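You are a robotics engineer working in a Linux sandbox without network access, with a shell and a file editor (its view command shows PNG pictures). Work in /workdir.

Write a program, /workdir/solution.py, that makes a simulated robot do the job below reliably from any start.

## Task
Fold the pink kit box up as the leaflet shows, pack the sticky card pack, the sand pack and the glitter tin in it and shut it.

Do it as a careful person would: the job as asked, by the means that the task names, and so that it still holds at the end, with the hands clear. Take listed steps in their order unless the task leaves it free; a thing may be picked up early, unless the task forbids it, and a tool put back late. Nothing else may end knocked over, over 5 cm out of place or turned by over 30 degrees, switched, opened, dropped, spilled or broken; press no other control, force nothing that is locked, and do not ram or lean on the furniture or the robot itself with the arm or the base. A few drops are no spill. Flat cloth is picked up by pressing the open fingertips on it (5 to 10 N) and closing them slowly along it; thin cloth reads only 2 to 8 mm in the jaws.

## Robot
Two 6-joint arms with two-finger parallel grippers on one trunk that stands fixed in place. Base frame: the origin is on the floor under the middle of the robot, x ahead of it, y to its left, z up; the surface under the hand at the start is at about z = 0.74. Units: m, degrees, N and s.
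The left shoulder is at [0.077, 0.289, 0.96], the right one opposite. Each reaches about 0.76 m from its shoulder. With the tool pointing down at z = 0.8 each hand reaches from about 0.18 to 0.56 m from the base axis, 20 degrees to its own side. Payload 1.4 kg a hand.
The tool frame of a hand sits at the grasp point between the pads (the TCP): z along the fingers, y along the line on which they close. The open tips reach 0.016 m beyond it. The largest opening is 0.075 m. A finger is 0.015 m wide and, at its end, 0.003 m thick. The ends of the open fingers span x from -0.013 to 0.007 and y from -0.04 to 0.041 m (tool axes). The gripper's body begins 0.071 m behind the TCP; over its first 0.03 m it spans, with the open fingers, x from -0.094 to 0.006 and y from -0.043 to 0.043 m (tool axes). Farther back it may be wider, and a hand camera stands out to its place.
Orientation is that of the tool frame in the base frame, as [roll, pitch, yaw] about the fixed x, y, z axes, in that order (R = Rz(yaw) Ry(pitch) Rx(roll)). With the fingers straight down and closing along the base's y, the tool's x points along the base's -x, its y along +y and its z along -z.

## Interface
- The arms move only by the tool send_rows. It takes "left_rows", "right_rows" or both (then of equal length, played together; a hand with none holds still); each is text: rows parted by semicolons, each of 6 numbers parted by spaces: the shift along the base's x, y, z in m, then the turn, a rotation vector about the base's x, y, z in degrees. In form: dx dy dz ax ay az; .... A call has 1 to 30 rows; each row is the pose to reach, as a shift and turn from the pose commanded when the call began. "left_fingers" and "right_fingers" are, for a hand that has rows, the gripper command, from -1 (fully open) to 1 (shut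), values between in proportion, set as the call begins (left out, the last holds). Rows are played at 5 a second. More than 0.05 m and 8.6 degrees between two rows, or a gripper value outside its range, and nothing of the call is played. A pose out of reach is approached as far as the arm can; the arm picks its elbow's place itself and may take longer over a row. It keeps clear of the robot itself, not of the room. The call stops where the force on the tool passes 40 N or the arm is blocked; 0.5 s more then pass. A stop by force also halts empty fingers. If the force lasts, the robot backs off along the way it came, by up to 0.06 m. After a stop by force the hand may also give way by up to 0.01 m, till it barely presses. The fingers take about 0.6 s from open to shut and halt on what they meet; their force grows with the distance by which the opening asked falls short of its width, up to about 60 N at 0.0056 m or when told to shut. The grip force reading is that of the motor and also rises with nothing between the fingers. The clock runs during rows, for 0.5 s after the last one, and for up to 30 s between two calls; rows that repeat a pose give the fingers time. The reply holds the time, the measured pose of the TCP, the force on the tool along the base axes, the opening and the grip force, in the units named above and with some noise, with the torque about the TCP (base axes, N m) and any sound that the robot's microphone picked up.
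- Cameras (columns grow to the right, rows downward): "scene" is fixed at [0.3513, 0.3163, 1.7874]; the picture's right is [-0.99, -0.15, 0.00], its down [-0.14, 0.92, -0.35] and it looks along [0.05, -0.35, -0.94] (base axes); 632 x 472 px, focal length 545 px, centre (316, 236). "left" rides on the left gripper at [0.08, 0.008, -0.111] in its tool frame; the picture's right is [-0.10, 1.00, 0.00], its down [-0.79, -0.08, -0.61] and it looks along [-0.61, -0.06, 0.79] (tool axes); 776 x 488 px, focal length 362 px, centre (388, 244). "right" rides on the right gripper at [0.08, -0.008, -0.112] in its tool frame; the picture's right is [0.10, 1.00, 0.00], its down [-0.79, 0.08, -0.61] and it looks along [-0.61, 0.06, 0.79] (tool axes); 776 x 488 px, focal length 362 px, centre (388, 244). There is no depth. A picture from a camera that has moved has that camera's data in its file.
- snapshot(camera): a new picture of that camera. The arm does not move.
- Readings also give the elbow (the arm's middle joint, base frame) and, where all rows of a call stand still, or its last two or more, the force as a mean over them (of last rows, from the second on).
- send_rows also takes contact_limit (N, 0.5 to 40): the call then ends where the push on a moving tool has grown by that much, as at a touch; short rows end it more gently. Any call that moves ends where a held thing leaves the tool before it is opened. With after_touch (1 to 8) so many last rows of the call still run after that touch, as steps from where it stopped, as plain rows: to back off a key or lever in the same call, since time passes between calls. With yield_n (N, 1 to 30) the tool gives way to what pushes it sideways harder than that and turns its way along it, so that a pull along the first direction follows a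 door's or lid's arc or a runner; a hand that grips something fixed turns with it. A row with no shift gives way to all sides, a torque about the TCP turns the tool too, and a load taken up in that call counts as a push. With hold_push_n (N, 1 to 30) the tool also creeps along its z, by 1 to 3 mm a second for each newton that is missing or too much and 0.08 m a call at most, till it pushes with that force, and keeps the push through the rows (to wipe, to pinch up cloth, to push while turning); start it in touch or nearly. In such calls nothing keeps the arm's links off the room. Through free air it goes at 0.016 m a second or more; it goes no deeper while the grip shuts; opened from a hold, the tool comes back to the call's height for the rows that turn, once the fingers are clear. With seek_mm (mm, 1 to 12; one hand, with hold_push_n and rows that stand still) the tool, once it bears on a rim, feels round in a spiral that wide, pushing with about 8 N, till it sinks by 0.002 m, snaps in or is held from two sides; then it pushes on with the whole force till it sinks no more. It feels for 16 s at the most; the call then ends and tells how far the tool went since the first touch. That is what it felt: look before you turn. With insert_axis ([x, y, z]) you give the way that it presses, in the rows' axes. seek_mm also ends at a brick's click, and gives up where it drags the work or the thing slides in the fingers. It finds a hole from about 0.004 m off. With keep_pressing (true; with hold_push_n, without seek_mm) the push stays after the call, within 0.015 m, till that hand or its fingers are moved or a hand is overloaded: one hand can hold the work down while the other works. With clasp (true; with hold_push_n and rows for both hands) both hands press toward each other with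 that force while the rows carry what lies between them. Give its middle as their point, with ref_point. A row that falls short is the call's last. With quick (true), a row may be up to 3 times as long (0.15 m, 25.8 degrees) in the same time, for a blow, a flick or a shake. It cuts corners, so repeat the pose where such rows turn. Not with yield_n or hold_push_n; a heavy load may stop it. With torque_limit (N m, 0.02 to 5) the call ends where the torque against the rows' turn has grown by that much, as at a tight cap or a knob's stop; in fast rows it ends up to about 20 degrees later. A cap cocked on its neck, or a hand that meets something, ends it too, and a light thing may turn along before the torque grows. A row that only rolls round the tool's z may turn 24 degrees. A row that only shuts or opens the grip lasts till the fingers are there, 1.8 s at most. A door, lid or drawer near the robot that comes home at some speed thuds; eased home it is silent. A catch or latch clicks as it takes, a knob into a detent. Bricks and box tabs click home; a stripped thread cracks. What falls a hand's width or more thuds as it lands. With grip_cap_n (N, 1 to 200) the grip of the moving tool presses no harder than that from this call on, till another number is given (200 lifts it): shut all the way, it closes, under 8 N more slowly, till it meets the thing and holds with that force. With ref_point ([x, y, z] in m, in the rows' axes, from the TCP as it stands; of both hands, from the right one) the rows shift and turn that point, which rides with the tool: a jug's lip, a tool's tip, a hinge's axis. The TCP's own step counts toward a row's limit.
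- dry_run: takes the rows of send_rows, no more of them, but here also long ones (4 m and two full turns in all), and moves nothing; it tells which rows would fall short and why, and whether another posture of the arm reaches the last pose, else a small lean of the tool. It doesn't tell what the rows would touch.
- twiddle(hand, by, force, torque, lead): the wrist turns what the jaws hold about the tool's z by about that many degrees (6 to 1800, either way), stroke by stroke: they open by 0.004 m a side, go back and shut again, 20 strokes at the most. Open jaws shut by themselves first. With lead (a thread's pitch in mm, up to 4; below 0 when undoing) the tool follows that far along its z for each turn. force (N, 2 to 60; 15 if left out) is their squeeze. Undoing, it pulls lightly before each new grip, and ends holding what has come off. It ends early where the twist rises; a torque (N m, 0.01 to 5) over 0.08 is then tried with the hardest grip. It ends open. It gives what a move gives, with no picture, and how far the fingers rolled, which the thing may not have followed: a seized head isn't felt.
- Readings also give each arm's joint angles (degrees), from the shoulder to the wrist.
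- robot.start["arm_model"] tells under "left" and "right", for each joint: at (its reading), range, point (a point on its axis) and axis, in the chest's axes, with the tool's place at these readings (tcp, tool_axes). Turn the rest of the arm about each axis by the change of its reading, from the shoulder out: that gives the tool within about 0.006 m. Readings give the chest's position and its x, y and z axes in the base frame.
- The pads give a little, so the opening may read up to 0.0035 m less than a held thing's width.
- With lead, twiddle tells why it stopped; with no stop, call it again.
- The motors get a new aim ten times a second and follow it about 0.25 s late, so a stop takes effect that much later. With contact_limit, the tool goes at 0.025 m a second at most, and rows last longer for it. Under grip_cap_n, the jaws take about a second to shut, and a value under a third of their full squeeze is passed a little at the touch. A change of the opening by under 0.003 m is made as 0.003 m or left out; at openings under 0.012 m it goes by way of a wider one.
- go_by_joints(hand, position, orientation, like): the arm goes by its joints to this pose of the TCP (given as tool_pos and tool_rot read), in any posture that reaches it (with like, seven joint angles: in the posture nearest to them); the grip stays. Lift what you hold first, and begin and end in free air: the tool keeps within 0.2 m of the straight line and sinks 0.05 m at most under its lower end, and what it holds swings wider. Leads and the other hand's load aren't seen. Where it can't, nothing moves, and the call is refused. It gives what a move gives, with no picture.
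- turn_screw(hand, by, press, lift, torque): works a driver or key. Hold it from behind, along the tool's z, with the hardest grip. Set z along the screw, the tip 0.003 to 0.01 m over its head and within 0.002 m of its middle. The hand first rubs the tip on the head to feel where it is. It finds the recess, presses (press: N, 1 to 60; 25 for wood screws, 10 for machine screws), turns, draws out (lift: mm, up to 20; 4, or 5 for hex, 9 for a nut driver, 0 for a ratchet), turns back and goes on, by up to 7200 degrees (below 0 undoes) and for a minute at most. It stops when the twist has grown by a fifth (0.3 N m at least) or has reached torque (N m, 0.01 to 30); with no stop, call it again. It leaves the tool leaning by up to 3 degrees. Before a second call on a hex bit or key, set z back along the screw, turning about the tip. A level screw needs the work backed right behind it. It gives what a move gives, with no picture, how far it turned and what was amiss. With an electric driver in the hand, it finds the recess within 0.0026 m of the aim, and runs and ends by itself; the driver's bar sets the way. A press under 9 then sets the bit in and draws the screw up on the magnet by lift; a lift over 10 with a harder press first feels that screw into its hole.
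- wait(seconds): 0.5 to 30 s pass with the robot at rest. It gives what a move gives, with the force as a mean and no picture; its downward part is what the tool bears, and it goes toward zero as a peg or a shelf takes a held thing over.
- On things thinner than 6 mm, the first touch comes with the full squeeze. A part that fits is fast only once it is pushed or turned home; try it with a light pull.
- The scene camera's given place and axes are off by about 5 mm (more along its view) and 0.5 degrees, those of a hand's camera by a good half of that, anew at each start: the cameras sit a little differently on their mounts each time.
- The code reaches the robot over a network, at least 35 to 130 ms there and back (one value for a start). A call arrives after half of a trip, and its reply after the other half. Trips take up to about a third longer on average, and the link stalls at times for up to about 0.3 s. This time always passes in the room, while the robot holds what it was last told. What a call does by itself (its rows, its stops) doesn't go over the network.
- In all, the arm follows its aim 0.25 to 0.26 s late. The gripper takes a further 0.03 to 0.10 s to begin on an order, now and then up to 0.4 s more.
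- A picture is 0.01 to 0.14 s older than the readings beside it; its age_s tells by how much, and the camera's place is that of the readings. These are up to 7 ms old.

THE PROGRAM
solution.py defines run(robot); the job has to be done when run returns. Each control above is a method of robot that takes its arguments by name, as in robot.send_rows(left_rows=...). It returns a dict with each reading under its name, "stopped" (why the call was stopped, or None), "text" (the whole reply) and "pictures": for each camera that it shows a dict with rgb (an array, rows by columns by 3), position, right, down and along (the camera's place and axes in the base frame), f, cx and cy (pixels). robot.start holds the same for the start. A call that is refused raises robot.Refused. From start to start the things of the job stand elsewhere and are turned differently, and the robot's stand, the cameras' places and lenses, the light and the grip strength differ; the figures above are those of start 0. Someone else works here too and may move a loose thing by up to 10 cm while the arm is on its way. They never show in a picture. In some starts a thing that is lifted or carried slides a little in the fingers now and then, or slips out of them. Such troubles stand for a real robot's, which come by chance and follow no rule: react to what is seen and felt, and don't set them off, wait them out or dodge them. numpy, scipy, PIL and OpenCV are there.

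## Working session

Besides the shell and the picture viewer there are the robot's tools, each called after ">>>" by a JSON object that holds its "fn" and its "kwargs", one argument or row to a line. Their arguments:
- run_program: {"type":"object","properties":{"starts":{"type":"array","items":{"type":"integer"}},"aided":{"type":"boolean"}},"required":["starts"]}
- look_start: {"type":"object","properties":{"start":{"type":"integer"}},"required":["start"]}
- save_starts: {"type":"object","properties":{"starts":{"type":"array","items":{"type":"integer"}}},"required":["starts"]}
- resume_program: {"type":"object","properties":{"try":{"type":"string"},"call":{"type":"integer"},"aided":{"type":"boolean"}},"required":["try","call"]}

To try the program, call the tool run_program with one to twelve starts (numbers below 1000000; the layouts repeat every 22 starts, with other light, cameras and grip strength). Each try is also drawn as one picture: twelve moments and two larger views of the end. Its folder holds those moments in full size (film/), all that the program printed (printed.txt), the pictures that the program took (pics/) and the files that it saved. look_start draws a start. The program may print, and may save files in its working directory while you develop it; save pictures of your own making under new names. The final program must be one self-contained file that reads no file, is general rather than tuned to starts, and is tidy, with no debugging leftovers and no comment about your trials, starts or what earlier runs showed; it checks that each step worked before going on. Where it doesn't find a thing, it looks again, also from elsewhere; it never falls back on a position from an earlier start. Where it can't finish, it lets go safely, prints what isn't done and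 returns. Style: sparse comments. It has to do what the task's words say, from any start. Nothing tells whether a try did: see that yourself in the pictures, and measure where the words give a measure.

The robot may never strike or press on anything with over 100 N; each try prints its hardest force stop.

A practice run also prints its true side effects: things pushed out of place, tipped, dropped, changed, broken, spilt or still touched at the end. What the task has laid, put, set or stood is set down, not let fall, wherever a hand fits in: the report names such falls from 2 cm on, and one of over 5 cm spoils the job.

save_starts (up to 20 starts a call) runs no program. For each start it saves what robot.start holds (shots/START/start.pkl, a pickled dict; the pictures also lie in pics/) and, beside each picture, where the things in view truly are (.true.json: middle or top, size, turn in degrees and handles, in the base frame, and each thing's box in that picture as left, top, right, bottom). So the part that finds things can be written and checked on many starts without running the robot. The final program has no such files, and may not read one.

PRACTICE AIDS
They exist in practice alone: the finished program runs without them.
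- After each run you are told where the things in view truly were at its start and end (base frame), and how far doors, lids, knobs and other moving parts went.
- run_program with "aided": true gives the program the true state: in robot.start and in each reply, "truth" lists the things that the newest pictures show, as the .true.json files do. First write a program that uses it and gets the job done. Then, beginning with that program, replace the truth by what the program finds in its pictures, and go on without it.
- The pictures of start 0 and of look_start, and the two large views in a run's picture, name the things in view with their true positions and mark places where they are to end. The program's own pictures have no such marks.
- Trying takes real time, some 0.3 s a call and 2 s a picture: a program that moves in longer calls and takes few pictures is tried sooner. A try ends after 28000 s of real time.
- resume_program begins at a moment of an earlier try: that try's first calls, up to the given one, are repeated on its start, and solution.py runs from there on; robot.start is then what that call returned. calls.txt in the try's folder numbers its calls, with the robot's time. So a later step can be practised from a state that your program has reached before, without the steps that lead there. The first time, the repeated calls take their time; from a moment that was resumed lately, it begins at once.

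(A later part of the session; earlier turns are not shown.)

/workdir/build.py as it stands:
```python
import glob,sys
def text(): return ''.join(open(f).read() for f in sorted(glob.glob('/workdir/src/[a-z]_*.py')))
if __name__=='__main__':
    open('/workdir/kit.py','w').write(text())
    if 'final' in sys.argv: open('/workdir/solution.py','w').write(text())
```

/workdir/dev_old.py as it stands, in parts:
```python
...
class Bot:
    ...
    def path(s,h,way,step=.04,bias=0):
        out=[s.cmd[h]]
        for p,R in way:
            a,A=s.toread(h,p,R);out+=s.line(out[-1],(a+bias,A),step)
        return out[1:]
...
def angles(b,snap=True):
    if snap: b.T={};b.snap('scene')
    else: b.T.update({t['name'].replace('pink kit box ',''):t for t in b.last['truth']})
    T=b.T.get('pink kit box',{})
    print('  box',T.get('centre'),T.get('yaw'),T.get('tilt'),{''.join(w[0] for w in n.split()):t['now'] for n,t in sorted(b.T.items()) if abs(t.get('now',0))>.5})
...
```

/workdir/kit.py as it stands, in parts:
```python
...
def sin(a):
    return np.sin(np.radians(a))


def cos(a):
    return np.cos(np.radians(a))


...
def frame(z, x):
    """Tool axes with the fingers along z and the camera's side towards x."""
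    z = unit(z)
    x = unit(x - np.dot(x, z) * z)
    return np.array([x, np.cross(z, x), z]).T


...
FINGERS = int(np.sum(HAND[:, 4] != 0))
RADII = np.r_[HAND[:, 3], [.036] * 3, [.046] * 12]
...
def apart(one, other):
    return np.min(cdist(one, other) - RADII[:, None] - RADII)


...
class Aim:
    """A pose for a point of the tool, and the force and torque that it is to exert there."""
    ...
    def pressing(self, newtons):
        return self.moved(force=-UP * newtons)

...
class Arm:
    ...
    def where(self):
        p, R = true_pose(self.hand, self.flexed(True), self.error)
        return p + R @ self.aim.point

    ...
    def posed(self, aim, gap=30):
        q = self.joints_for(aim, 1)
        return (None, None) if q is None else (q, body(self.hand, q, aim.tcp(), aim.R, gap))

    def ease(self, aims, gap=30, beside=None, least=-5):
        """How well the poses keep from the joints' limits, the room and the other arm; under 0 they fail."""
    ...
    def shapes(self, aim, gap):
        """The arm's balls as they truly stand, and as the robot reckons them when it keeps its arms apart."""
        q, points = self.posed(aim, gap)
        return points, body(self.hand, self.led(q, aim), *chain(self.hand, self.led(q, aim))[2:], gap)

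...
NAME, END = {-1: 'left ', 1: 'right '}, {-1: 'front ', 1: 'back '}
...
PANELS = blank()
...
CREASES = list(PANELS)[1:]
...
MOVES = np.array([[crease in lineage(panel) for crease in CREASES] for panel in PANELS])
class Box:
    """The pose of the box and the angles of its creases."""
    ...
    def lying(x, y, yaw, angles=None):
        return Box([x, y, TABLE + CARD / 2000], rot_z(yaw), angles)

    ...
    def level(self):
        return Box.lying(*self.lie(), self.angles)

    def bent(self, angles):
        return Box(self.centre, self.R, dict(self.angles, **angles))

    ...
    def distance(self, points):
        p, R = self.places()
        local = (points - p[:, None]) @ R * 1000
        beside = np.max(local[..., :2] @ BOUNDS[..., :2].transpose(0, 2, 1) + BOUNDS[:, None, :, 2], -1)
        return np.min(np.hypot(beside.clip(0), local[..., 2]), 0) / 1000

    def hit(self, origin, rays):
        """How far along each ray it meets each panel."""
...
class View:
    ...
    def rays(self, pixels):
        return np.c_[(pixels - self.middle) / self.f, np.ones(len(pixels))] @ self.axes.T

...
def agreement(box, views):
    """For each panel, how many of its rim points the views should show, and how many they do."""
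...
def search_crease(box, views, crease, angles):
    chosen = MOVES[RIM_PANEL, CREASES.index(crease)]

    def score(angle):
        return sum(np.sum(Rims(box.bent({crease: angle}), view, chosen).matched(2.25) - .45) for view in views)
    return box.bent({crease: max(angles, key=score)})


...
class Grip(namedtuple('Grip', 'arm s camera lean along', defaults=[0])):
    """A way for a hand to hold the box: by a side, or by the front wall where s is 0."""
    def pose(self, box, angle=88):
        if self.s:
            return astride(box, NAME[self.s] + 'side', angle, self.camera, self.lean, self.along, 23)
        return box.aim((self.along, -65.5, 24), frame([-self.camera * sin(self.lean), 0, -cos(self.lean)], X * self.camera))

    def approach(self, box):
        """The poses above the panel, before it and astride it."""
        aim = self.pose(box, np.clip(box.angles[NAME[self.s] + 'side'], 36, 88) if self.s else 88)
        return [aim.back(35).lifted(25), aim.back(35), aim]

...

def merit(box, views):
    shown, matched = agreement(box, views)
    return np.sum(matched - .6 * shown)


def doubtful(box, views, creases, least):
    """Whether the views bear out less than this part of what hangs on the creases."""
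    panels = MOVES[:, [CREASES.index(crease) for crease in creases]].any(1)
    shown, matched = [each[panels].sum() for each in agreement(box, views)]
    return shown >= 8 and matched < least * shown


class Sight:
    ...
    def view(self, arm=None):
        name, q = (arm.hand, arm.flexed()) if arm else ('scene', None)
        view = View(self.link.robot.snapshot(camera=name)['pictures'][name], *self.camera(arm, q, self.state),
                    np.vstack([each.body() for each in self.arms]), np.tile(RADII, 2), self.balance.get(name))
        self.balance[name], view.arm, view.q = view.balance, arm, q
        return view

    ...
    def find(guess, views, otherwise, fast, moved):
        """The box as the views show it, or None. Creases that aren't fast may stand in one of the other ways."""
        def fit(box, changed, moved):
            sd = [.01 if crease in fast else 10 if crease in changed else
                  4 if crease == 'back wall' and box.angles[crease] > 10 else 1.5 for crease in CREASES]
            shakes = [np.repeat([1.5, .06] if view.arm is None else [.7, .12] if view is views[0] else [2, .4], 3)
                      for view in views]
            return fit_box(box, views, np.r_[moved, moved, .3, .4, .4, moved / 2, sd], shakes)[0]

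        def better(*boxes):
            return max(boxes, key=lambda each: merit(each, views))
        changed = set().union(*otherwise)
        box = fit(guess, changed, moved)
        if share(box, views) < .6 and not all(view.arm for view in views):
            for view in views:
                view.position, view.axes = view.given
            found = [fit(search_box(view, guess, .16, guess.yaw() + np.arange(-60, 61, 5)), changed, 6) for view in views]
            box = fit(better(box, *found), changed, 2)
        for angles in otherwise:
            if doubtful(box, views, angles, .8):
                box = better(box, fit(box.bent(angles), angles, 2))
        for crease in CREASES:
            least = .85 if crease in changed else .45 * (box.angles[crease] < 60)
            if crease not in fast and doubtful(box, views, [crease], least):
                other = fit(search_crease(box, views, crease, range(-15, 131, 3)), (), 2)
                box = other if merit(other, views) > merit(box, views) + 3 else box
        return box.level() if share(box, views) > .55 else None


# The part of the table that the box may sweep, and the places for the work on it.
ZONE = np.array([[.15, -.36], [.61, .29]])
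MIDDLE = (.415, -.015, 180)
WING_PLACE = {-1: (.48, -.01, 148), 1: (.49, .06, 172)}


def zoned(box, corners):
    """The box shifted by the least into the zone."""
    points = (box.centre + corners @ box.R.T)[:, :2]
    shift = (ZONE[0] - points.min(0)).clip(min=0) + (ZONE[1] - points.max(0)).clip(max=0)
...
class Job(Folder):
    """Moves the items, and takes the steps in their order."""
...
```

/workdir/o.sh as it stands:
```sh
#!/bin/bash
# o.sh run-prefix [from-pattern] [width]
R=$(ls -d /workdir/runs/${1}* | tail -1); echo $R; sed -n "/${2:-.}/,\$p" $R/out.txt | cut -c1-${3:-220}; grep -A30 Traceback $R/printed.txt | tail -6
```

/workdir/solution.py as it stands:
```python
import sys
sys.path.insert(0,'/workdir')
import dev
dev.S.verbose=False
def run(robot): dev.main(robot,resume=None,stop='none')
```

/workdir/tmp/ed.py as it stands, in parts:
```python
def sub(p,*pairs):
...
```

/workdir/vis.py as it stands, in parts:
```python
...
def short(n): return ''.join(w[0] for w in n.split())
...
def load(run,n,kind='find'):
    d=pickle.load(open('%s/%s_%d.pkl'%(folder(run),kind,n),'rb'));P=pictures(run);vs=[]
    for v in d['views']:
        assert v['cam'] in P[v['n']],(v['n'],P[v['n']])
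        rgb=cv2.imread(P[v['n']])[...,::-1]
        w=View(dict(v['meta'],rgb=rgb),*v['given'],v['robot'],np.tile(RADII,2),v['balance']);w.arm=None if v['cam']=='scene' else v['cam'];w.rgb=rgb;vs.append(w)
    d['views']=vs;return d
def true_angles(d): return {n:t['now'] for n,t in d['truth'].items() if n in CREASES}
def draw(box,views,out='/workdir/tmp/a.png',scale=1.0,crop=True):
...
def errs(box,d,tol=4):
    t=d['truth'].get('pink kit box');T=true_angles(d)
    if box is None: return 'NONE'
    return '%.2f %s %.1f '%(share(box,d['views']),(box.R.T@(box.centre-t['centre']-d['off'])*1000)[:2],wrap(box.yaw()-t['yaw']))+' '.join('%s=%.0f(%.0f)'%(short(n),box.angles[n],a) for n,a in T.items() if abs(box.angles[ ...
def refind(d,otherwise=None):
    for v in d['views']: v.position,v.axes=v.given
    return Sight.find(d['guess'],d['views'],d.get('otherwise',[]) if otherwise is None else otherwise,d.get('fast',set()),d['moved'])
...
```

View /workdir/tmp/a.png

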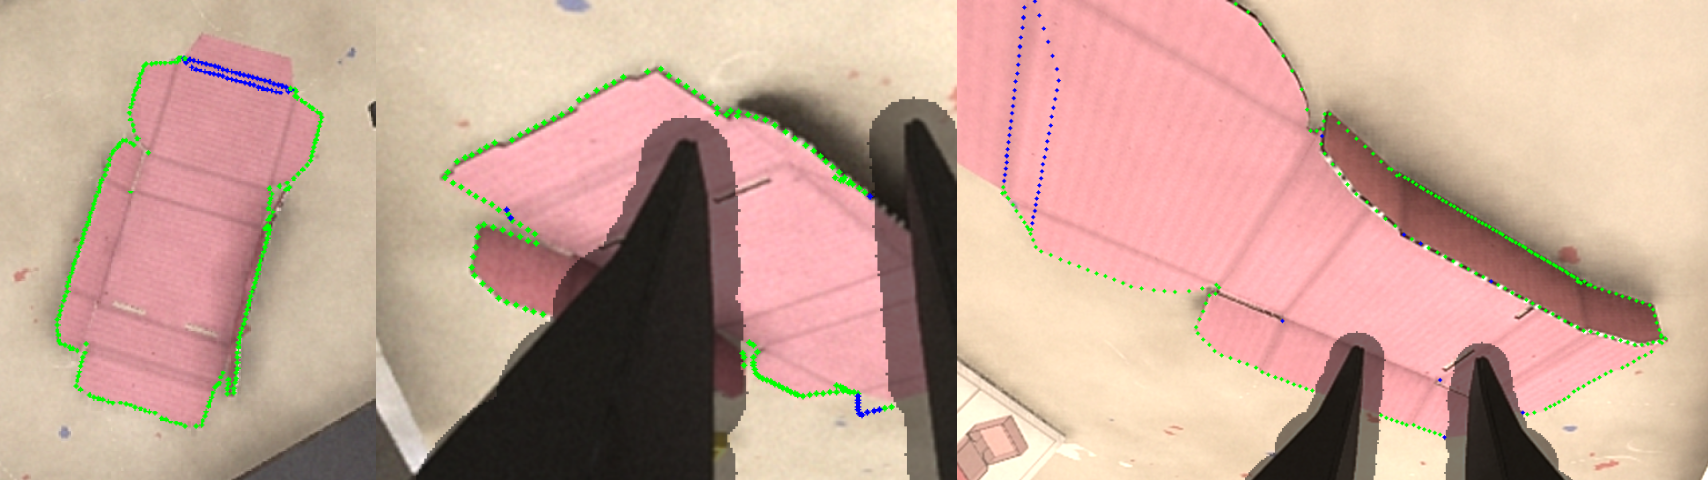

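```bash
cd /workdir && cat > tmp/tr.py <<'E'
import sys;sys.path.insert(0,'/workdir')
import vis,kit
from vis import *
d=load(sys.argv[1],int(sys.argv[2]))
print('guess',errs(d['guess'],d),d.get('otherwise'),d.get('fast'))
of=kit.fit_box;oc=kit.search_crease
def f(g,views,*a,**k):
    r=of(g,views,*a,**k);print('fit',errs(g,d),'->',errs(r[0],d),'merit %.1f'%merit(r[0],views));return r
def c(box,views,crease,angles):
    r=oc(box,views,crease,angles);print('search',crease,r.angles[crease],[x[MOVES[:,CREASES.index(crease)]].sum() for x in agreement(box,views)]);return r
kit.fit_box=f;kit.search_crease=c
b=refind(d);print(errs(b,d))
s,m=agreement(b,d['views']);print({short(p):(int(a),int(c)) for p,a,c in zip(PANELS,s,m)})
T=b.bent(true_angles(d));s,m=agreement(T,d['views']);print({short(p):(int(a),int(c)) for p,a,c in zip(PANELS,s,m)},merit(T,d['views']))
draw(T,d['views'])
E
python3 tmp/tr.py 090_start40 229
```

```text
guess 0.71 [-1.9 -1.4] 1.0 lf=126(-0) [{'right side': np.float64(16.34416146961718)}, {'right side': np.float64(47.01872296083045), 'right front ear': np.float64(0.9298240594888958), 'right back ear': np.float64(0.8363008952686043)}] set()
fit 0.74 [-1.9 -1.4] 1.0 lf=126(-0) -> 0.78 [-1.  -0.6] 0.0 lf=127(-0) merit 130.6
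search lid 0 [np.float64(294.0), np.float64(132.0)]
fit 0.78 [-1.  -0.6] 0.0 lf=127(-0) -> 0.77 [-0.8 -0.5] 0.0 lf=127(-0) merit 130.4
0.77 [-1.  -0.6] 0.0 lf=127(-0)
{'b': (28, 27), 'fw': (13, 12), 'wt': (5, 4), 'iw': (103, 101), 'bw': (9, 9), 'l': (68, 21), 'lf': (126, 14), 'ls': (49, 47), 'lfe': (42, 41), 'lbe': (27, 27), 'llw': (44, 44), 'rs': (80, 77), 'rfe': (63, 63), 'rbe': (33, 32), 'rlw': (58, 58)}
{'b': (28, 27), 'fw': (21, 14), 'wt': (5, 4), 'iw': (102, 101), 'bw': (9, 9), 'l': (23, 23), 'lf': (67, 67), 'ls': (49, 47), 'lfe': (42, 42), 'lbe': (27, 27), 'llw': (47, 47), 'rs': (80, 77), 'rfe': (63, 62), 'rbe': (33, 32), 'rlw': (58, 58)} 244.60000000000002
```

View /workdir/tmp/a.png

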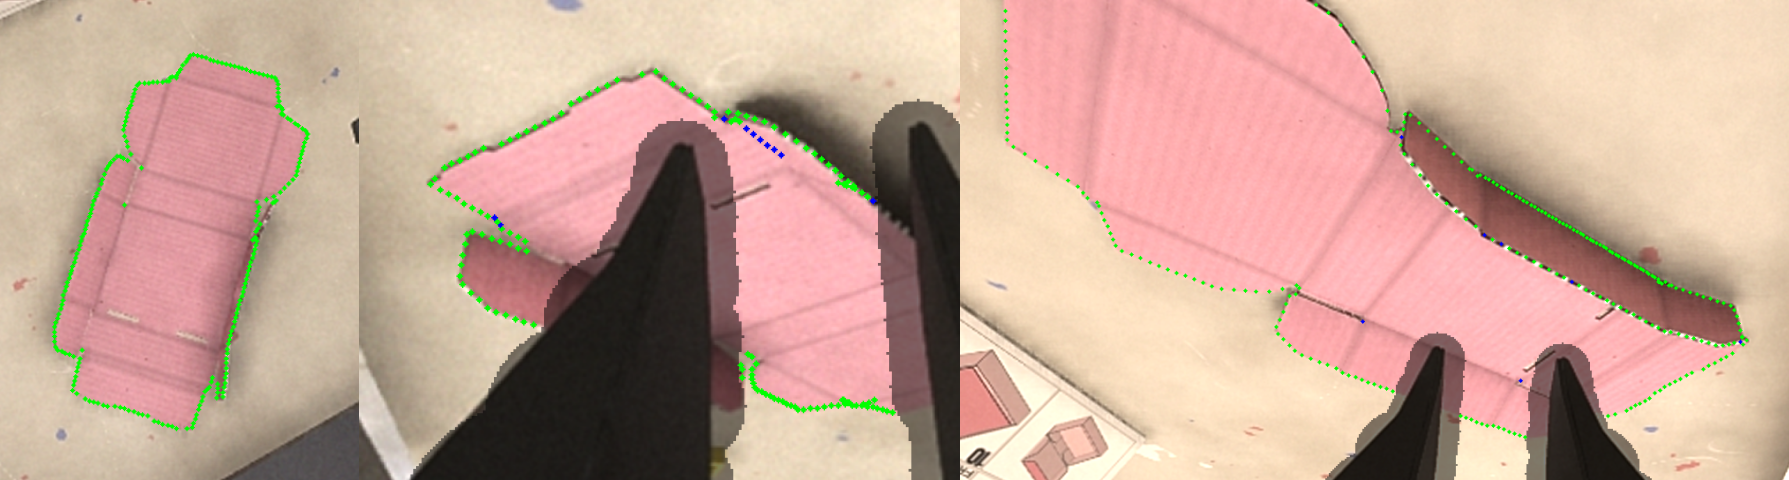

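```bash
cd /workdir && grep -n "look" runs/090_start40/out.txt | sed -n '/#19[0-9] /,/#230/p' | cut -c1-160 | head; echo; ./o.sh 090_start34 "=== #221" 170 | head -32; cat sm.py | head -40
```

```text
60:#193 look slr 0.94 moved[-2 -1] 0.1 err[0 0] -1  
62:#196 look r 0.96 moved[-2 -2] 0.0 err[-3 -2] -1  
67:#208 look r 0.95 moved[-5 5] 0.1 err[-1 -1] 1  
78:#229 look slr 0.77 moved[1 1] -1.0 err[-1 -1] 0 lf+127  
80:#232 look l 0.83 moved[-1 1] -0.5 err[-2 0] -0  
90:#252 look slr 0.79 moved[-8 2] -0.3 err[0 1] -0 lf+128  
92:#255 look l 0.90 moved[1 1] 0.1 err[1 2] -0 lf+128  
95:#264 look rl 0.94 moved[4 -2] 0.1 err[1 0] -0 lf+128  
99:#275 look slr 0.81 moved[-7 2] 0.2 err[-1 0] 0 lf+129  
101:#278 look l 0.88 moved[1 -2] -0.2 err[0 -1] -0 lf+129  

/workdir/runs/090_start34
=== #221 fold_sides  t=330 real=291 [362 -117 -135]
#223 look l 0.92 moved[-1 -1] 0.4 err[-2 -1] 0  
#227 scoop:1532>take L e[2 -2 0] F[-1 1 -1] g25.9 BOX=[363 -125 742 -136 0]
#228 scoop:1533>take L e[3 0 4] F[-1 0 -2] g2.2 BOX=[362 -129 742 -135 0] ls=34
#230 scoop:1536>take L e[-1 2 2] F[0 0 -1] g2.0 BOX=[370 -127 742 -134 0] ls=48
#232 grip:383>release L e[0 1 1] F[1 0 -3] g30.0 ls=45
#235 look l 0.93 moved[2 8] 1.4 err[-1 -1] 1 ls+72  
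#237 look l 0.96 moved[2 3] 0.0 err[0 1] 1  
#239 look l 0.93 moved[1 -1] -0.5 err[1 0] 0  
#245 take:1549>stroke L e[7 0 -1] F[-1 0 1] g2.2 BOX=[361 -134 742 -135 0] ls=86
#246 carry:1520>stroke L e[-1 5 2] F[0 -1 -1] g2.2 BOX=[422 -26 751 -179 6] ls=82
#247 settle:380>carry L e[2 -1 -2] F[0 0 3] g2.2 BOX=[417 -19 749 179 5]
#249 carry:1523>stroke L e[5 -1 0] F[-1 0 -2] g2.2 BOX=[415 -18 743 179 1] ls=86
#250 overfold:1552>stroke L e[2 1 0] F[-1 0 -3] g3.1 lfe=-14 ls=146 lbe=-14
#251 overfold:1553>stroke lfe=-31 ls=149 lbe=-31
#252 overfold:1554>stroke L e[-6 0 -1] F[3 -2 11] g2.2 BOX=[424 -21 743 180 1] lfe=-13 ls=89 lbe=-13
#253 release:1303>stroke L e[0 -2 -2] F[1 0 7] g2.2 BOX=[419 -19 742 180 1]
#254 grip:383>release L e[0 -1 0] F[1 0 3] g26.2 ls=85
#259 look slr 0.99 moved[0 0] 0.0 err[1 0] 0  
=== #260 fold_ears  t=386 real=357 [415 -15 -180]
#262 look l 0.94 moved[-1 -2] 0.1 err[-1 -2] 0  
#267 grip:383>pinch L e[-1 1 1] F[0 0 0] g2.2 BOX=[423 -19 741 180 0]
#268 take:1549>fold_ears L e[-2 0 0] F[1 -1 -2] g2.0 ls=88
#271 look rl 0.97 moved[-2 2] -0.3 err[1 0] -0  
#272 fold_ears:1689 R e[1 3 0] F[-1 -2 -3] g0.0 lbe=163
#274 fold_ears:1692 R e[-3 -1 -1] F[2 2 3] g0.0 lbe=92
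#276 grip:383>release L e[-3 2 4] F[0 0 -3] g26.0 ls=85
#282 look slr 0.99 moved[-3 0] 0.1 err[-1 -1] 1  
=== #283 fold_ears  t=416 real=395 [422 -15 180]
#285 look l 0.94 moved[0 0] 0.1 err[0 -1] 1  
#290 grip:383>pinch L e[-2 0 0] F[0 1 -1] g2.0 BOX=[426 -19 742 180 0]
import sys,glob,re
for R in sorted(sum((glob.glob('/workdir/runs/%s*'%p) for p in sys.argv[1:]),[])):
    try: lines=open(R+'/out.txt').read().split('\n')
    except OSError: continue
    print('##',R.split('/')[-1]);cur=None;out=[]
    def flush():
        if cur: out.append('%s %s%s'%(cur['h'],' '.join('%s=%s'%(k,v[-1] if max(v)-v[-1]<12 else '%d>%d'%(max(v),v[-1])) for k,v in cur['a'].items() if max(map(abs,v))>12),''.join(cur['x'])))
    for l in lines:
        if m:=re.match(r'=== #(\d+) (\w+)',l): flush();cur=dict(h='#%s %s'%(m[1],m[2].replace('fold_','').replace('clear_table','clr')),a={},x=[]);continue
        if cur is None: cur=dict(h='',a={},x=[])
        n=l.split(' ')[0]
        for k,v in re.findall(r' ([a-z]+)=(-?\d+)\b',l):
            if n[:1]=='#' and k not in('t','real','calls'): cur['a'].setdefault(k,[]).append(int(v))
        if 'HEARD' in l: cur['x'].append(' ('+re.sub(r"[^a-z ]",'',l.split('HEARD')[1])[:28].strip()+')')
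        if 'STOP' in l: cur['x'].append('\n    %s %s STOP%s'%(n,l.split(' ')[1],l.split('STOP')[1][:70]))
        if 'SHORT' in l: cur['x'].append('\n    %s SHORT %s'%(n,l.split('(row')[-1][:90]))
        if 'APART' in l and int(re.search(r'APART (-?\d+)',l)[1])<-3: cur['x'].append(' %s APART%s'%(n,re.search(r'APART (-?\d+)',l)[1]))
        if l.startswith('!!!'): cur['x'].append('\n    '+re.sub(r'stopped in row.*measured one','stop',l)[:150]+'\n   ')
        if 'LOOK FAILED' in l or 'NONE' in l or ' learn ' in l and 'False' in l: cur['x'].append(' [%s]'%' '.join(l.split(' ')[:5])[:32])
        if m:=re.search(r'look (\w+) ([\d.]+) .*err\[(-?\d+) (-?\d+)\] (-?\d+)((?: [a-z]+[+-]\d+)*)',l):
            big=[w for w in m[6].split() if abs(int(re.search(r'[+-]\d+',w)[0]))>9]
            if max(abs(int(m[3])),abs(int(m[4])))>6 or abs(int(m[5]))>3 or big: cur['x'].append(' [%s %s err %s %s %s %s]'%(n,m[1],m[3],m[4],m[5],' '.join(big)))
        if l.startswith(('LEFT','END','halted','Trace')) or 'Error' in l: flush();cur=None;out.append(l[:170])
    flush();print(' | '.join(o for o in out if o.strip()))
```

```bash
cd /workdir && python3 tmp/tr.py 090_start40 208 | cut -c1-300; python3 tmp/tr.py 090_start34 235 | cut -c1-300;  python3 tmp/tr.py 090_start31 349 | cut -c1-400; cat tmp/reg.py
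```

```text
guess 0.37 [ 3.7 -5.5] 0.5  [{'right side': np.float64(16.34416146961718)}] set()
fit 0.51 [ 3.7 -5.5] 0.5  -> 0.85 [-0.6 -1.4] 0.6  merit 30.6
search lid flap 126 [np.float64(20.0), np.float64(7.0)]
fit 0.92 [-0.6 -1.4] 0.6 lf=126(0) -> 0.96 [-1.3 -0.9] 0.6 lf=126(0) merit 40.6
0.95 [-1.3 -0.9] 0.6 lf=126(0)
{'b': (22, 21), 'fw': (0, 0), 'wt': (0, 0), 'iw': (0, 0), 'bw': (1, 1), 'l': (4, 2), 'lf': (13, 13), 'ls': (27, 26), 'lfe': (5, 5), 'lbe': (23, 23), 'llw': (12, 12), 'rs': (15, 14), 'rfe': (1, 1), 'rbe': (2, 2), 'rlw': (2, 1)}
{'b': (1, 0), 'fw': (0, 0), 'wt': (0, 0), 'iw': (0, 0), 'bw': (2, 1), 'l': (5, 2), 'lf': (20, 9), 'ls': (28, 26), 'lfe': (4, 4), 'lbe': (23, 22), 'llw': (12, 12), 'rs': (14, 14), 'rfe': (1, 1), 'rbe': (1, 0), 'rlw': (2, 1)} 24.2
guess 0.58 [-3.1 -9.2] -0.7  [{'left side': np.float64(15.312488470541227)}] set()
fit 0.77 [-3.1 -9.2] -0.7  -> 0.93 [-1.6 -1.5] 0.4  merit 46.0
fit 0.73 [-1.6 -1.5] 0.4 ls=15(45) -> 0.80 [-0.9 -0.6] 0.5 ls=28(45) merit 25.2
search left side 117 [np.float64(28.0), np.float64(21.0)]
fit 0.97 [-1.6 -1.5] 0.4 ls=117(45) -> 0.97 [-1.2 -1.3] 0.7 ls=117(45) merit 56.2
0.93 [-1.2 -1.3] 0.7 ls=117(45)
{'b': (26, 25), 'fw': (0, 0), 'wt': (0, 0), 'iw': (0, 0), 'bw': (12, 10), 'l': (7, 4), 'lf': (14, 13), 'ls': (24, 23), 'lfe': (0, 0), 'lbe': (1, 0), 'llw': (0, 0), 'rs': (21, 21), 'rfe': (0, 0), 'rbe': (23, 23), 'rlw': (25, 23)}
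{'b': (1, 1), 'fw': (0, 0), 'wt': (0, 0), 'iw': (0, 0), 'bw': (11, 8), 'l': (8, 4), 'lf': (14, 13), 'ls': (19, 11), 'lfe': (4, 3), 'lbe': (0, 0), 'llw': (1, 0), 'rs': (21, 21), 'rfe': (0, 0), 'rbe': (23, 23), 'rlw': (25, 23)} 30.800000000000004
guess 0.78 [-1.  -0.5] -1.1 rfe=90(84) lfe=91(80) [{'right front ear': np.float64(-11.207356264039)}] set()
fit 0.95 [-1.  -0.5] -1.1 rfe=90(84) lfe=91(80) -> 0.94 [-1.2  1. ] -0.8 rfe=95(84) lfe=91(80) merit 255.8
search right front ear -6 [np.float64(17.0), np.float64(14.0)]
fit 0.94 [-1.2  1. ] -0.8 rfe=-6(84) lfe=91(80) -> 0.96 [-1.4  1.1] -0.8 rfe=-6(84) lfe=92(80) merit 277.4
0.94 [-1.4  1.1] -0.8 rfe=-6(84) lfe=92(80)
{'b': (66, 65), 'fw': (29, 29), 'wt': (3, 3), 'iw': (87, 87), 'bw': (41, 41), 'l': (17, 17), 'lf': (45, 45), 'ls': (93, 93), 'lfe': (41, 34), 'lbe': (36, 31), 'llw': (48, 48), 'rs': (118, 92), 'rfe': (47, 43), 'rbe': (24, 24), 'rlw': (70, 70)}
{'b': (65, 65), 'fw': (35, 35), 'wt': (4, 4), 'iw': (88, 88), 'bw': (41, 41), 'l': (17, 17), 'lf': (45, 45), 'ls': (95, 95), 'lfe': (46, 38), 'lbe': (41, 31), 'llw': (48, 48), 'rs': (123, 111), 'rfe': (18, 14), 'rbe': (24, 24), 'rlw': (70, 70)} 270.0
import sys;sys.path.insert(0,'/workdir')
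from vis import *
import time
bad=0;n=0;T=time.time();E=[]
for R in sorted(sum((glob.glob('/workdir/runs/%s*'%p) for p in sys.argv[1].split(',')),[])):
    run=R.split('/')[-1];lo=int(sys.argv[2]) if len(sys.argv)>2 else 0
    for k in sorted(int(re.findall(r'find_(\d+)',f)[0]) for f in glob.glob(R+'/find_*.pkl')):
        if k<lo: continue
        try: d=load(run,k)
        except Exception as e: continue
        b=refind(d);n+=1
        if b is None: print(run,k,'NONE');continue
        t=d['truth']['pink kit box'];e=(b.R.T@(b.centre-t['centre']-d['off'])*1000)[:2];y=wrap(b.yaw()-t['yaw'])
        A={c:a for c,a in true_angles(d).items() if c in d['fresh']};w=max([abs(b.angles[c]-a) for c,a in A.items()]+[0]);E.append([*e,y,w])
        if abs(e).max()>7 or abs(y)>1.8 or w>7: print(run,k,''.join(str(v.arm)[0] for v in d['views']),errs(b,d,7))
print(n,np.sqrt(np.mean(np.square(E),0)),'%.0fs'%(time.time()-T))
```

View /workdir/tmp/a.png

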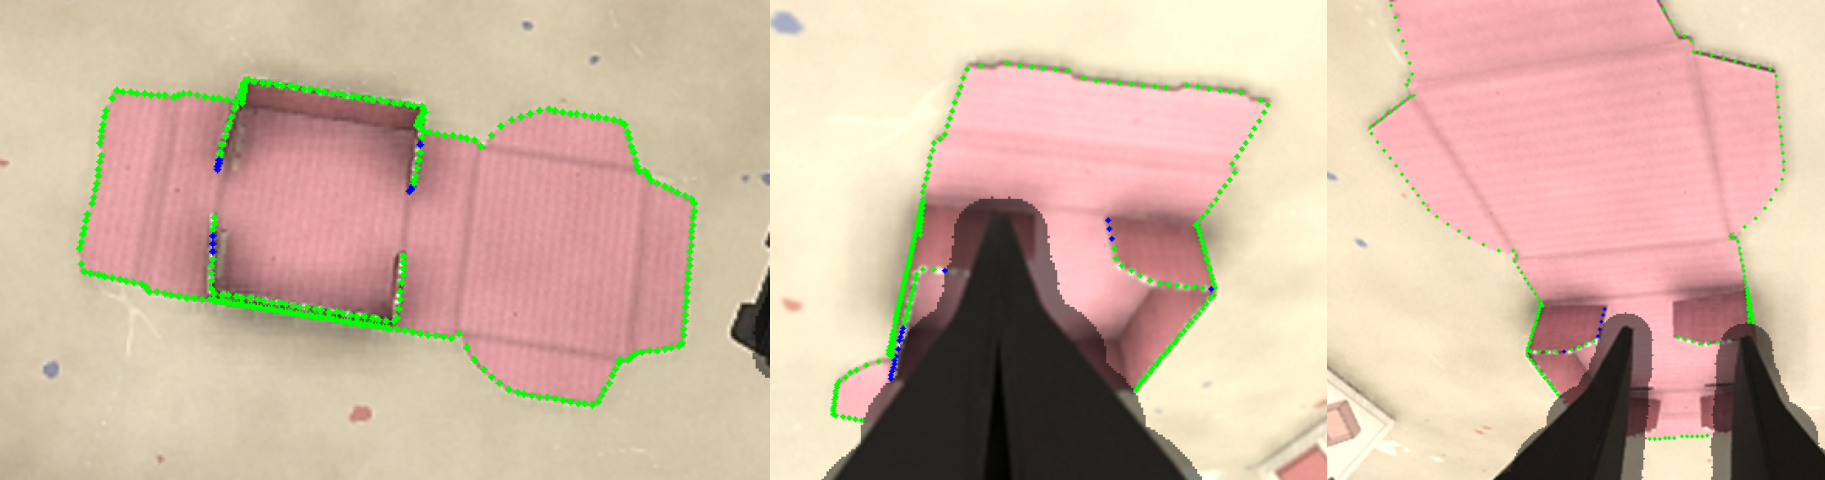

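```bash
cd /workdir && ls runs | sed 's/_.*//' | uniq -c | tail -14; cat tmp/ed.py; cp kit.py tmp/kit_old.py; (time python3 tmp/reg.py 090_start3 > tmp/reg_old_a.txt) 2>&1 | grep real & (python3 tmp/reg.py 090_start4,090_start5,090_start6 > tmp/reg_old_b.txt); wait; tail -n 70 tmp/reg_old_a.txt | cut -c1-150; grep -v start40 tmp/reg_old_b.txt | cut -c1-150 | tail -70
```

```text
      1 077
      1 078
      1 079
      4 080
      1 081
      1 082
     12 083
      1 084
      1 085
      1 086
     12 087
      1 088
      1 089
     12 090
def sub(p,*pairs):
    p='/workdir/src/'+p+('' if p.endswith('.py') else '.py') if '/' not in p else p
    s=open(p).read()
    for a,b in zip(pairs[::2],pairs[1::2]):
        if isinstance(a,tuple): i=s.index(a[0]);k=s.index(a[1],i) if a[1] else len(s);s=s[:i]+b+s[k:]
        else:
            assert s.count(a)==1,(p,a,s.count(a));s=s.replace(a,b)
    open(p,'w').write(s)
real	1m42.247s
090_start30 708 Nlr 0.98 [-1.5 -1. ] -0.1 iw=90(99) wt=89(80)
090_start30 711 l 0.92 [ 2.9 -1.5] -0.0 iw=90(99) wt=89(80)
090_start30 719 Nlr 0.97 [-0.9 -1.9] 0.2 iw=90(99) wt=89(80)
090_start31 329 r 0.89 [-1.8  1.2] -0.4 lfe=93(80)
090_start31 338 lr 0.89 [0.  0.5] -0.1 lfe=91(80)
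090_start31 349 Nlr 0.94 [-1.4  1.1] -0.8 rfe=-6(84) lfe=92(80)
090_start31 352 r 0.89 [-0.9  0.7] -1.3 rfe=63(84) lfe=91(80)
090_start31 361 lr 0.88 [0.3 0.3] 0.4 rfe=63(84) lfe=89(80)
090_start31 372 Nlr 0.97 [-2.2  1.5] -0.1 rfe=-4(84) lfe=90(80)
090_start31 375 r 0.88 [-2.  1.] -0.4 rfe=-3(84) lfe=90(80)
090_start31 384 lr 0.88 [-0.1  1.2] 0.3 rfe=-3(84) lfe=88(80)
090_start31 395 Nlr 0.91 [-1.1  1.5] -0.1 rfe=91(84) lfe=88(80)
090_start31 398 r 0.94 [-0.8  1.2] -0.6 rfe=91(84) lfe=87(80)
090_start34 235 l 0.93 [-1.2 -1.3] 0.7 ls=117(45)
090_start34 371 lr 0.85 [1.2 0.1] 0.4 rfe=78(89)
090_start34 690 Nlr 0.99 [-2.  -0.3] 0.0 wt=89(80) iw=90(99)
090_start34 693 l 0.88 [-0.7 -1.6] 0.0 wt=89(80) iw=90(99)
090_start34 701 Nlr 0.99 [-1.4 -0.4] 0.3 wt=89(80) iw=90(99)
090_start37 178 l 0.85 [ 1.4 -0.3] -1.8 
090_start37 350 lr 0.86 [ 1.3 -0.1] -0.4 lfe=80(89) rfe=80(89)
090_start37 668 Nlr 0.99 [-1.8 -2.6] -0.5 wt=89(80) iw=90(98)
090_start37 671 l 0.92 [-1.5 -2.6] -0.4 wt=89(80) iw=90(98)
090_start37 679 Nlr 0.98 [-1.4 -2. ] -0.2 wt=89(80) iw=90(98)
090_start38 350 Nlr 0.98 [-0.1  0.4] -0.2 rfe=-6(72)
090_start38 353 r 0.98 [-0.3 -1.3] -0.8 rfe=57(72)
090_start38 394 lr 0.92 [0.7 0.9] 0.4 wt=17(27) iw=8(-1)
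090_start38 433 Nlr 0.98 [-0.5  0.6] -0.3 wt=15(27) iw=10(-1)
090_start38 436 r 0.99 [-0.6 -1.7] -0.9 wt=15(27) iw=10(-1)
090_start38 445 lr 0.97 [2.  2.9] 0.3 wt=13(27) iw=8(-1)
090_start38 454 lr 0.92 [0.8 1.7] -0.0 wt=18(28) iw=8(-0)
090_start38 493 Nlr 0.94 [0.3 0.7] -0.1 wt=15(25) iw=10(-0)
265 [ 1.2  1.5  0.5 13.2] 102s
090_start41 381 Nlr 0.97 [-2.1  0. ] -0.4 rfe=98(82)
090_start41 384 r 0.95 [-1.2 -0.3] -0.8 rfe=98(82)
090_start41 391 lr 0.95 [ 2.7 -0.1] 0.0 rfe=98(82)
090_start41 400 lr 0.93 [1.4 0.7] -0.2 rfe=98(89)
090_start41 719 Nlr 1.00 [-1.5 -0.7] -0.1 iw=90(100) wt=89(79)
090_start41 722 l 0.91 [ 2.5 -1.6] -0.1 iw=90(100) wt=89(79)
090_start41 730 Nlr 0.98 [-1.1 -0.2] 0.1 iw=90(100) wt=89(79)
090_start44 416 Nlr 0.96 [-1.8 -0.4] -0.3 rfe=82(75)
090_start44 419 r 0.99 [-1.9 -1.6] -0.9 rfe=82(75)
090_start44 437 lr 0.91 [-0.3  2.3] -0.6 iw=8(-1) wt=14(24)
090_start44 476 Nlr 0.99 [-1.  0.] 0.0 iw=9(-1) wt=12(24)
090_start44 479 r 0.99 [-2.4 -2.1] -0.5 iw=9(-1) wt=12(24)
090_start44 488 lr 0.95 [0.4 2.3] 0.3 iw=9(-1) wt=12(24)
090_start44 497 lr 0.90 [-0.7  2.3] -0.5 iw=9(-1) wt=18(28)
090_start44 536 Nlr 0.99 [-1.3  1.1] -0.4 iw=10(-1) wt=16(28)
090_start50 446 Nlr 0.98 [-2.3  0.5] 0.5 lfe=81(90) wt=64(76) rfe=81(90)
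090_start50 738 Nlr 0.96 [-0.7  0.3] 0.0 iw=90(98) wt=89(81) bw=101(89) l=78(91)
090_start50 741 l 0.90 [4.5 1. ] -0.2 iw=90(98) wt=89(81) l=82(91)
090_start50 749 Nlr 0.98 [-0.2  1.3] 0.5 iw=90(98) wt=89(81)
090_start51 180 rl 0.94 [ 0.5 -0.2] -0.9 rbe=-15(0)
090_start51 443 lr 0.91 [0.  3.5] 0.1 wt=18(27) iw=8(-1)
090_start51 482 Nlr 0.99 [-1.8  2.7] 0.2 wt=15(27) iw=11(-1)
090_start51 485 r 0.99 [-0.1 -0.8] -0.2 wt=15(27) iw=11(-1)
090_start51 493 lr 0.97 [-0.3  2.7] 0.0 wt=15(27) iw=11(-1)
090_start51 502 lr 0.91 [-0.3  3.6] -0.0 wt=20(28) iw=7(-0)
090_start51 541 Nlr 0.99 [-2.4  2. ] -0.1 wt=19(28) iw=10(-0)
090_start65 267 l 0.94 [ 2.5 -0.8] -0.6 ls=117(45)
090_start65 383 Nlr 0.98 [-0.7  1.4] -0.3 rfe=86(70)
090_start65 386 r 0.98 [-1.7 -0.8] -0.9 rfe=86(70)
090_start65 395 lr 0.97 [1.3 4.3] 0.6 rfe=86(70)
090_start65 404 lr 0.87 [0.9 4.9] 0.1 rfe=86(70) wt=15(30) iw=9(-1)
090_start65 443 Nlr 0.99 [0.1 1.8] 0.0 rfe=86(70) wt=15(30) iw=13(-1)
090_start65 446 r 0.97 [-0.7 -1.1] -0.5 rfe=86(70) wt=15(30) iw=13(-1)
090_start65 455 lr 0.97 [0.4 5.9] 0.1 rfe=85(70) wt=14(30) iw=12(-1)
090_start65 464 lr 0.86 [-0.4  4.3] -0.3 rfe=85(70) wt=19(33) iw=10(-0)
090_start65 503 Nlr 0.98 [-0.2  1.5] 0.4 rfe=85(70) wt=19(33) iw=12(-0)
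264 [ 1.5  1.6  0.4 39.8] 106s
```

```bash
cd /workdir && cat > tmp/e1.py <<'E'
import sys;sys.path.insert(0,'/workdir/tmp')
from ed import sub
sub('e_sight',
('def merit(box, views):','def doubtful'),
'''def misfit(box, view):
    """How many spots of a view are pink beside the box, or aren't on it."""
    rows, columns = np.mgrid[3:view.pink.shape[0]:7, 3:view.pink.shape[1]:7].reshape(2, -1)
    covered = np.isfinite(box.hit(view.position, view.rays(np.c_[columns, rows]))).any(0)
    return view.free[rows, columns] @ np.where(covered, view.pink[rows, columns] < .25, view.pink[rows, columns] > .75)


def merit(box, views):
    shown, matched = agreement(box, views)
    return np.sum(matched - .6 * shown) - .4 * sum(misfit(box, view) for view in views)


''',
('        for angles in otherwise:\n            if doubtful','        return box.level()'),
'''        for crease in CREASES:
            if crease in changed - fast and doubtful(box, views, [crease], .85):
                box = better(box, fit(search_crease(box, views, crease, guess.angles[crease] + np.arange(-21, 13, 3)), (), 2))
        for angles in otherwise:
            if doubtful(box, views, angles, .8 if len(angles) > 1 else .65):
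                box = better(box, fit(box.bent(angles), angles, 2))
        for crease in CREASES:
            least = .65 if crease in changed else .45 if box.angles[crease] < 60 else .3
            if crease not in fast and doubtful(box, views, [crease], least):
                angles = np.arange(-15, 131, 3)
                if all(view.arm for view in views):
                    likely = [guess.angles[crease], *(each[crease] for each in otherwise if crease in each)]
                    angles = np.arange(min(likely) - 21, max(likely) + 22, 3)
                other = fit(search_crease(box, views, crease, angles), (), 2)
                if merit(other, views) > merit(box, views) + 3 and not doubtful(other, views, [crease], .65):
                    box = other
''')
E
python3 tmp/e1.py && python3 build.py && sed -i 's/^        if abs(e).max()>7 or abs(y)>1.8 or w>7:/        if abs(e).max()>7 or abs(y)>1.8 or w>10.5:/' tmp/reg.py; (python3 tmp/reg.py 090_start3,090_start6 > tmp/reg_a.txt) & (python3 tmp/reg.py 090_start4,090_start5 > tmp/reg_b.txt); wait; cat tmp/reg_a.txt tmp/reg_b.txt | cut -c1-150
```

```text
090_start31 329 r 0.89 [-1.8  1.2] -0.4 lfe=93(80)
090_start31 352 r 0.85 [-0.6  1.1] -1.1 rfe=0(84) lfe=91(80)
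090_start31 361 lr 0.88 [0.3 0.3] 0.4 rfe=63(84) lfe=89(80)
090_start31 375 r 0.88 [-2.  1.] -0.4 rfe=-3(84) lfe=90(80)
090_start31 384 lr 0.88 [-0.1  1.2] 0.3 rfe=-3(84) lfe=88(80)
090_start34 371 lr 0.86 [1.2 0.4] 0.3 rfe=78(89)
090_start37 178 l 0.85 [ 1.4 -0.3] -1.8 
090_start38 353 r 0.96 [-0.3 -1.3] -0.8 rfe=15(72)
090_start38 394 lr 0.93 [0.6 1.1] 0.4 wt=17(27) iw=8(-1)
090_start38 433 Nlr 0.99 [-0.5  0.6] -0.2 wt=14(27) iw=10(-1)
090_start38 436 r 0.99 [-0.6 -1.7] -0.9 wt=15(27) iw=10(-1)
090_start38 445 lr 0.97 [2.  2.9] 0.3 wt=13(27) iw=8(-1)
090_start65 383 Nlr 0.98 [-0.7  1.4] -0.3 rfe=86(70)
090_start65 386 r 0.98 [-1.7 -0.8] -0.9 rfe=86(70)
090_start65 395 lr 0.97 [1.3 4.3] 0.6 rfe=86(70)
090_start65 404 lr 0.93 [1.  4.9] 0.1 wt=15(30) iw=9(-1)
090_start65 443 Nlr 0.99 [0.1 1.8] 0.0 rfe=86(70) wt=15(30) iw=13(-1)
090_start65 446 r 0.97 [-0.7 -1.1] -0.5 rfe=86(70) wt=15(30) iw=13(-1)
090_start65 455 lr 0.97 [0.4 5.9] 0.1 rfe=85(70) wt=14(30) iw=12(-1)
090_start65 464 lr 0.91 [-0.5  4.2] -0.3 wt=19(33) iw=10(-0)
090_start65 503 Nlr 0.97 [-0.3  1.5] 0.4 rfe=84(70) wt=19(33) iw=12(-0)
301 [ 1.3  1.6  0.5 10.1] 126s
090_start40 255 l 0.90 [1.3 1.8] -0.2 lf=128(-0)
090_start40 264 rl 0.95 [ 0.8 -0.6] -0.1 lf=107(-0)
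090_start40 278 l 0.94 [ 0.2 -1.5] -0.0 lf=146(-0)
090_start40 344 Nlr 0.99 [-0.5  0. ] -0.0 lf=11(-0)
090_start40 398 Nlr 0.97 [-1.3 -0.6] -0.2 lf=15(-0)
090_start40 426 Nlr 0.80 [ 0.8 -1.8] 0.0 bw=135(0) rlw=76(1) l=12(0) llw=132(0) lf=128(-0)
090_start40 434 Nlr 0.79 [ 0.6 -1. ] -0.1 bw=135(0) rlw=76(1) l=13(0) llw=132(0) lf=128(-0)
090_start40 460 Nlr 0.73 [0.2 0.1] -0.5 bw=135(0) rlw=77(1) l=13(0) llw=132(0) lf=129(-0)
090_start40 468 Nlr 0.74 [ 0.6 -0.2] -0.0 bw=135(0) rlw=77(1) l=13(0) llw=132(0) lf=129(-0)
090_start40 496 Nlr 0.76 [ 1.6 -0.8] -0.2 bw=134(0) lbe=91(77) rlw=77(1) l=13(-0) llw=132(0) lf=129(-0)
090_start40 504 Nlr 0.72 [ 0.6 -1.5] -0.4 bw=134(0) lbe=91(77) rlw=77(1) l=13(-0) llw=132(0) lf=129(-0)
090_start40 507 l 0.76 [1.6 0.2] -0.3 bw=134(0) lbe=90(77) rlw=77(1) l=13(-0) llw=132(0) lf=129(-0)
090_start40 515 rl 0.68 [ 1.1 -0.1] 0.2 bw=136(0) lbe=89(77) rlw=77(1) l=118(-0) llw=132(0) lf=129(-0)
090_start40 516 rlN 0.75 [ 1.  -0.3] 0.1 bw=155(0) lbe=88(77) rlw=93(1) l=109(-0) llw=132(0) lf=129(-0)
090_start40 519 rl 0.73 [-0.3 -0.5] -0.1 bw=156(0) lbe=88(77) rlw=77(1) l=109(-0) llw=132(0) lf=129(-0)
090_start40 525 l 0.88 [2.  2.2] -0.6 bw=99(0) lbe=88(77) rlw=77(1) l=78(0) llw=132(0) lf=129(-0)
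090_start40 545 Nlr 0.86 [-0.9 -1.9] -0.8 wt=89(80) iw=90(99) bw=104(0) lbe=87(77) rlw=80(1) l=76(0) llw=132(0) lf=91(-0)
090_start40 548 l 0.87 [-0.3 -1.8] -0.8 wt=89(80) iw=90(99) bw=104(0) lbe=87(77) rlw=80(1) l=75(0) llw=132(0) lf=91(-0)
090_start40 556 Nlr 0.90 [-0.5 -2. ] -0.4 wt=89(80) iw=90(99) bw=94(0) lbe=86(77) rlw=80(1) l=85(0) llw=132(0) lf=91(-0)
090_start41 381 Nlr 0.97 [-2.1  0. ] -0.4 rfe=98(82)
090_start41 384 r 0.95 [-1.2 -0.3] -0.8 rfe=98(82)
090_start41 391 lr 0.95 [ 2.7 -0.1] 0.0 rfe=98(82)
090_start44 476 Nlr 0.99 [-1.   0.2] 0.0 iw=9(-1) wt=12(24)
090_start44 479 r 0.99 [-2.4 -2.1] -0.5 iw=9(-1) wt=12(24)
090_start44 488 lr 0.95 [0.4 2.3] 0.3 iw=9(-1) wt=12(24)
090_start44 536 Nlr 0.99 [-1.3  1.1] -0.3 iw=10(-1) wt=16(28)
090_start50 446 Nlr 0.98 [-2.3  0.5] 0.5 lfe=81(90) wt=64(76) rfe=81(90)
090_start50 738 Nlr 0.96 [-0.7  0.3] 0.0 iw=90(98) wt=89(81) bw=101(89) l=78(91)
090_start51 482 Nlr 0.99 [-1.8  2.8] 0.2 wt=15(27) iw=11(-1)
090_start51 485 r 0.99 [-0.1 -0.8] -0.2 wt=15(27) iw=11(-1)
090_start51 493 lr 0.97 [-0.3  2.7] 0.0 wt=15(27) iw=11(-1)
228 [ 1.5  1.5  0.4 36.9] 109s
```

```bash
cd /workdir && cat mock.py | head -60; cat > tmp/ear.py <<'E'
import sys;sys.path.insert(0,'/workdir')
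from kit import *
import kit,pickle
class R:
    start=pickle.load(open('/workdir/shots/0/start.pkl','rb'))
j=Job(R())
def on_ear2(box,s,end,angle,rad,off=5,tilt=42):
    ear = NAME[s] + END[end] + 'ear'
    at = box.bent({ear: angle}).at((s * 97.5, end * (66+rad), -off), ear)
    return Aim(at, box.R @ frame([0, -end * sin(tilt), -cos(tilt)], end * Y))
for end in (1,-1):
  for s in (-1,1):
    box=Box.lying(*MIDDLE,{'left side':88,'right side':88,**({'left back ear':90,'right back ear':90} if end<0 else {})})
    arm=j.right if end>0 else j.left;h=j.other(arm)
    for lean,along,rad in ((30,40 if end>0 else 30,40),(33,44 if end>0 else 38,32),(36,44 if end>0 else 36,32),(33,44 if end>0 else 38,35)):
        g=Grip(h,s,-end,lean,-end*along);a=on_ear2(box,s,end,159+2*end,rad)
        ap=g.approach(box)
        clear=min(np.min(Box.lying(*MIDDLE,box.angles).distance(h.posed(p,30)[1][:FINGERS])-RADII[:FINGERS]) for p in ap)
        print(end,s,lean,along,rad,'apart %.0f %.0f'%tuple(1000*apart(x,y) for x,y in zip(arm.shapes(a,0),h.shapes(g.pose(box).pressing(8),2))),'ease %.0f %.0f'%(h.ease(ap),arm.ease([a],0)),'clear %.1f'%(clear*1000))
E
python3 tmp/ear.py
```

```text
import sys,pickle,time,traceback,json
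sys.path.insert(0,'/workdir')
from kit import *
import kit
np.set_printoptions(precision=2,suppress=True,linewidth=250)
class Rb:
    Refused=KeyError
    def __init__(s,k): s.start=pickle.load(open('/workdir/shots/%d/start.pkl'%(k%22),'rb'))
calls=[0,0]
def play(self,paths,grips=None,holding=False,**o):
    for a,p in paths.items():
        a.command=p[-1]
        if (grips or {}).get(a) is not None: a.g=grips[a]
    calls[0]+=1;calls[1]+=max(map(len,paths.values()))
Link.play=play;Link.wait=lambda s,t:None
Arm.joints=lambda s:getattr(s,'wanted',None) if hasattr(s,'wanted') else np.delete(s.link.last[s.hand+'_joint angles'],2)
Arm.force=lambda s:ZERO;Arm.gap=lambda s:getattr(s,'g',75)
Job.tabs_home=lambda s:s.angle('inner wall')>60;Job.seat_tabs=lambda s:True
Bench.look=lambda s,*a,**k:None;Bench.pinch=lambda s,*a:None
def land(s,arm,aim): arm.move(aim);return aim
Bench.land=land;Sight.view=lambda s,arm=None:type('V',(),{'arm':arm})
def spot(s,name,v,c,r): s.items[name]=s.real[name];s.link.far=max(FAR,*[p[0]+.06 for p in s.items.values()]);return True
Job.spot=spot
def transfer(s,name,*a,f=Job.transfer): f(s,name,*a);s.real[name]=s.items[name]
Job.transfer=transfer
def draw(s,name,f=Job.draw): f(s,name);s.real[name]=s.items[name];s.notes.append('draw')
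Job.draw=draw
def lever(s,g,*a,f=Job.lever): s.notes.append('lever(%s %d %d %d)'%(g.arm.hand[0],g.s,g.camera,g.lean));x=s.box;w=g.arm.where;g.arm.where=lambda:g.arm.aim.p+x.R[:,0]*g.s*.008*(norm(g.arm.aim.force)<1);f(s,g,*a);del g.arm.where
Job.lever=lever
def carry(s,g,goals,f=Job.carry): f(s,g,goals);s.notes.append('%s%d(%.0f %.0f %.0f)%d'%(g.arm.hand[0],g.s,*s.box.centre[:2]*100,s.box.yaw(),len(goals)-1))
Job.carry=carry
def drag(s,*a,f=Job.drag): f(s,*a);s.notes.append('DRAG(%.0f %.0f %.0f)'%(*s.box.centre[:2]*100,s.box.yaw()))
Job.drag=drag
def attempt(s,step):
    t=time.time()
    try: step();s.inspect()
    except Failed as e:
        s.notes.append('\n  FAIL %s %s'%(e,'>'.join('%s:%d'%(f.name,f.lineno) for f in traceback.extract_tb(e.__traceback__)[1:] if f.filename.endswith('kit.py'))));s.let_go();s.fails+=1
        if s.fails>2: raise
    if time.time()-t>8: s.notes.append('%s %.0fs'%(step.__name__,time.time()-t))
Job.attempt=attempt
def layout(k):
    T={t['name']:t for t in json.load(open('/workdir/shots/%d/pics/000_scene.true.json'%k))['things']}
    for c in('left','right'): T.update({t['name']:t for t in json.load(open('/workdir/shots/%d/pics/000_%s.true.json'%(k,c)))['things']})
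    D={SAND:(.4,.3,0),CARDS:(.4,-.3,0),TIN:(.5,.3,0)}
    return (*T['pink kit box']['centre'][:2],T['pink kit box']['yaw']),{n:(*T[n]['centre'][:2],T[n]['yaw'],TABLE) if n in T else (*D[n],TABLE) for n in ITEMS}
def trial(k,box=None,upto=None):
    j=Job(Rb(k));b,j.real=layout(k%22);j.box=Box.lying(*(box or b));j.notes=[];j.fails=0;t=time.time();calls[:]=0,0
    if upto: st=j.steps();j.steps=lambda:st[upto[0]:upto[1]]
    try:
        for a in j.arms: j.go(a,j.aside(a))
        left=j.work()
    except Failed: left='gave up'
    print(k,np.array(box or b),left,calls,'%.0fs'%(time.time()-t),*j.notes,flush=True)
if __name__=='__main__':
    for k in eval(sys.argv[1]): trial(k,upto=eval(sys.argv[2]) if len(sys.argv)>2 else None)
1 -1 30 40 40 apart 21 21 ease 33 36 clear 13.0
1 -1 33 44 32 apart 39 39 ease 37 37 clear 13.0
1 -1 36 44 32 apart 46 46 ease 38 37 clear 13.0
1 -1 33 44 35 apart 37 37 ease 37 37 clear 13.0
1 1 30 40 40 apart 21 23 ease 0 10 clear 13.0
1 1 33 44 32 apart 39 41 ease 3 12 clear 13.0
1 1 36 44 32 apart 46 48 ease 5 12 clear 13.0
1 1 33 44 35 apart 37 38 ease 3 11 clear 13.0
-1 -1 30 30 40 apart 13 12 ease 34 36 clear 13.0
-1 -1 33 38 32 apart 35 34 ease 37 37 clear 7.2
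-1 -1 36 36 32 apart 39 39 ease 37 37 clear 7.1
-1 -1 33 38 35 apart 32 32 ease 37 36 clear 7.2
-1 1 30 30 40 apart 13 14 ease 4 3 clear 13.0
-1 1 33 38 32 apart 35 36 ease 6 5 clear 7.2
-1 1 36 36 32 apart 39 40 ease 6 5 clear 7.1
-1 1 33 38 35 apart 32 33 ease 6 4 clear 7.2
```

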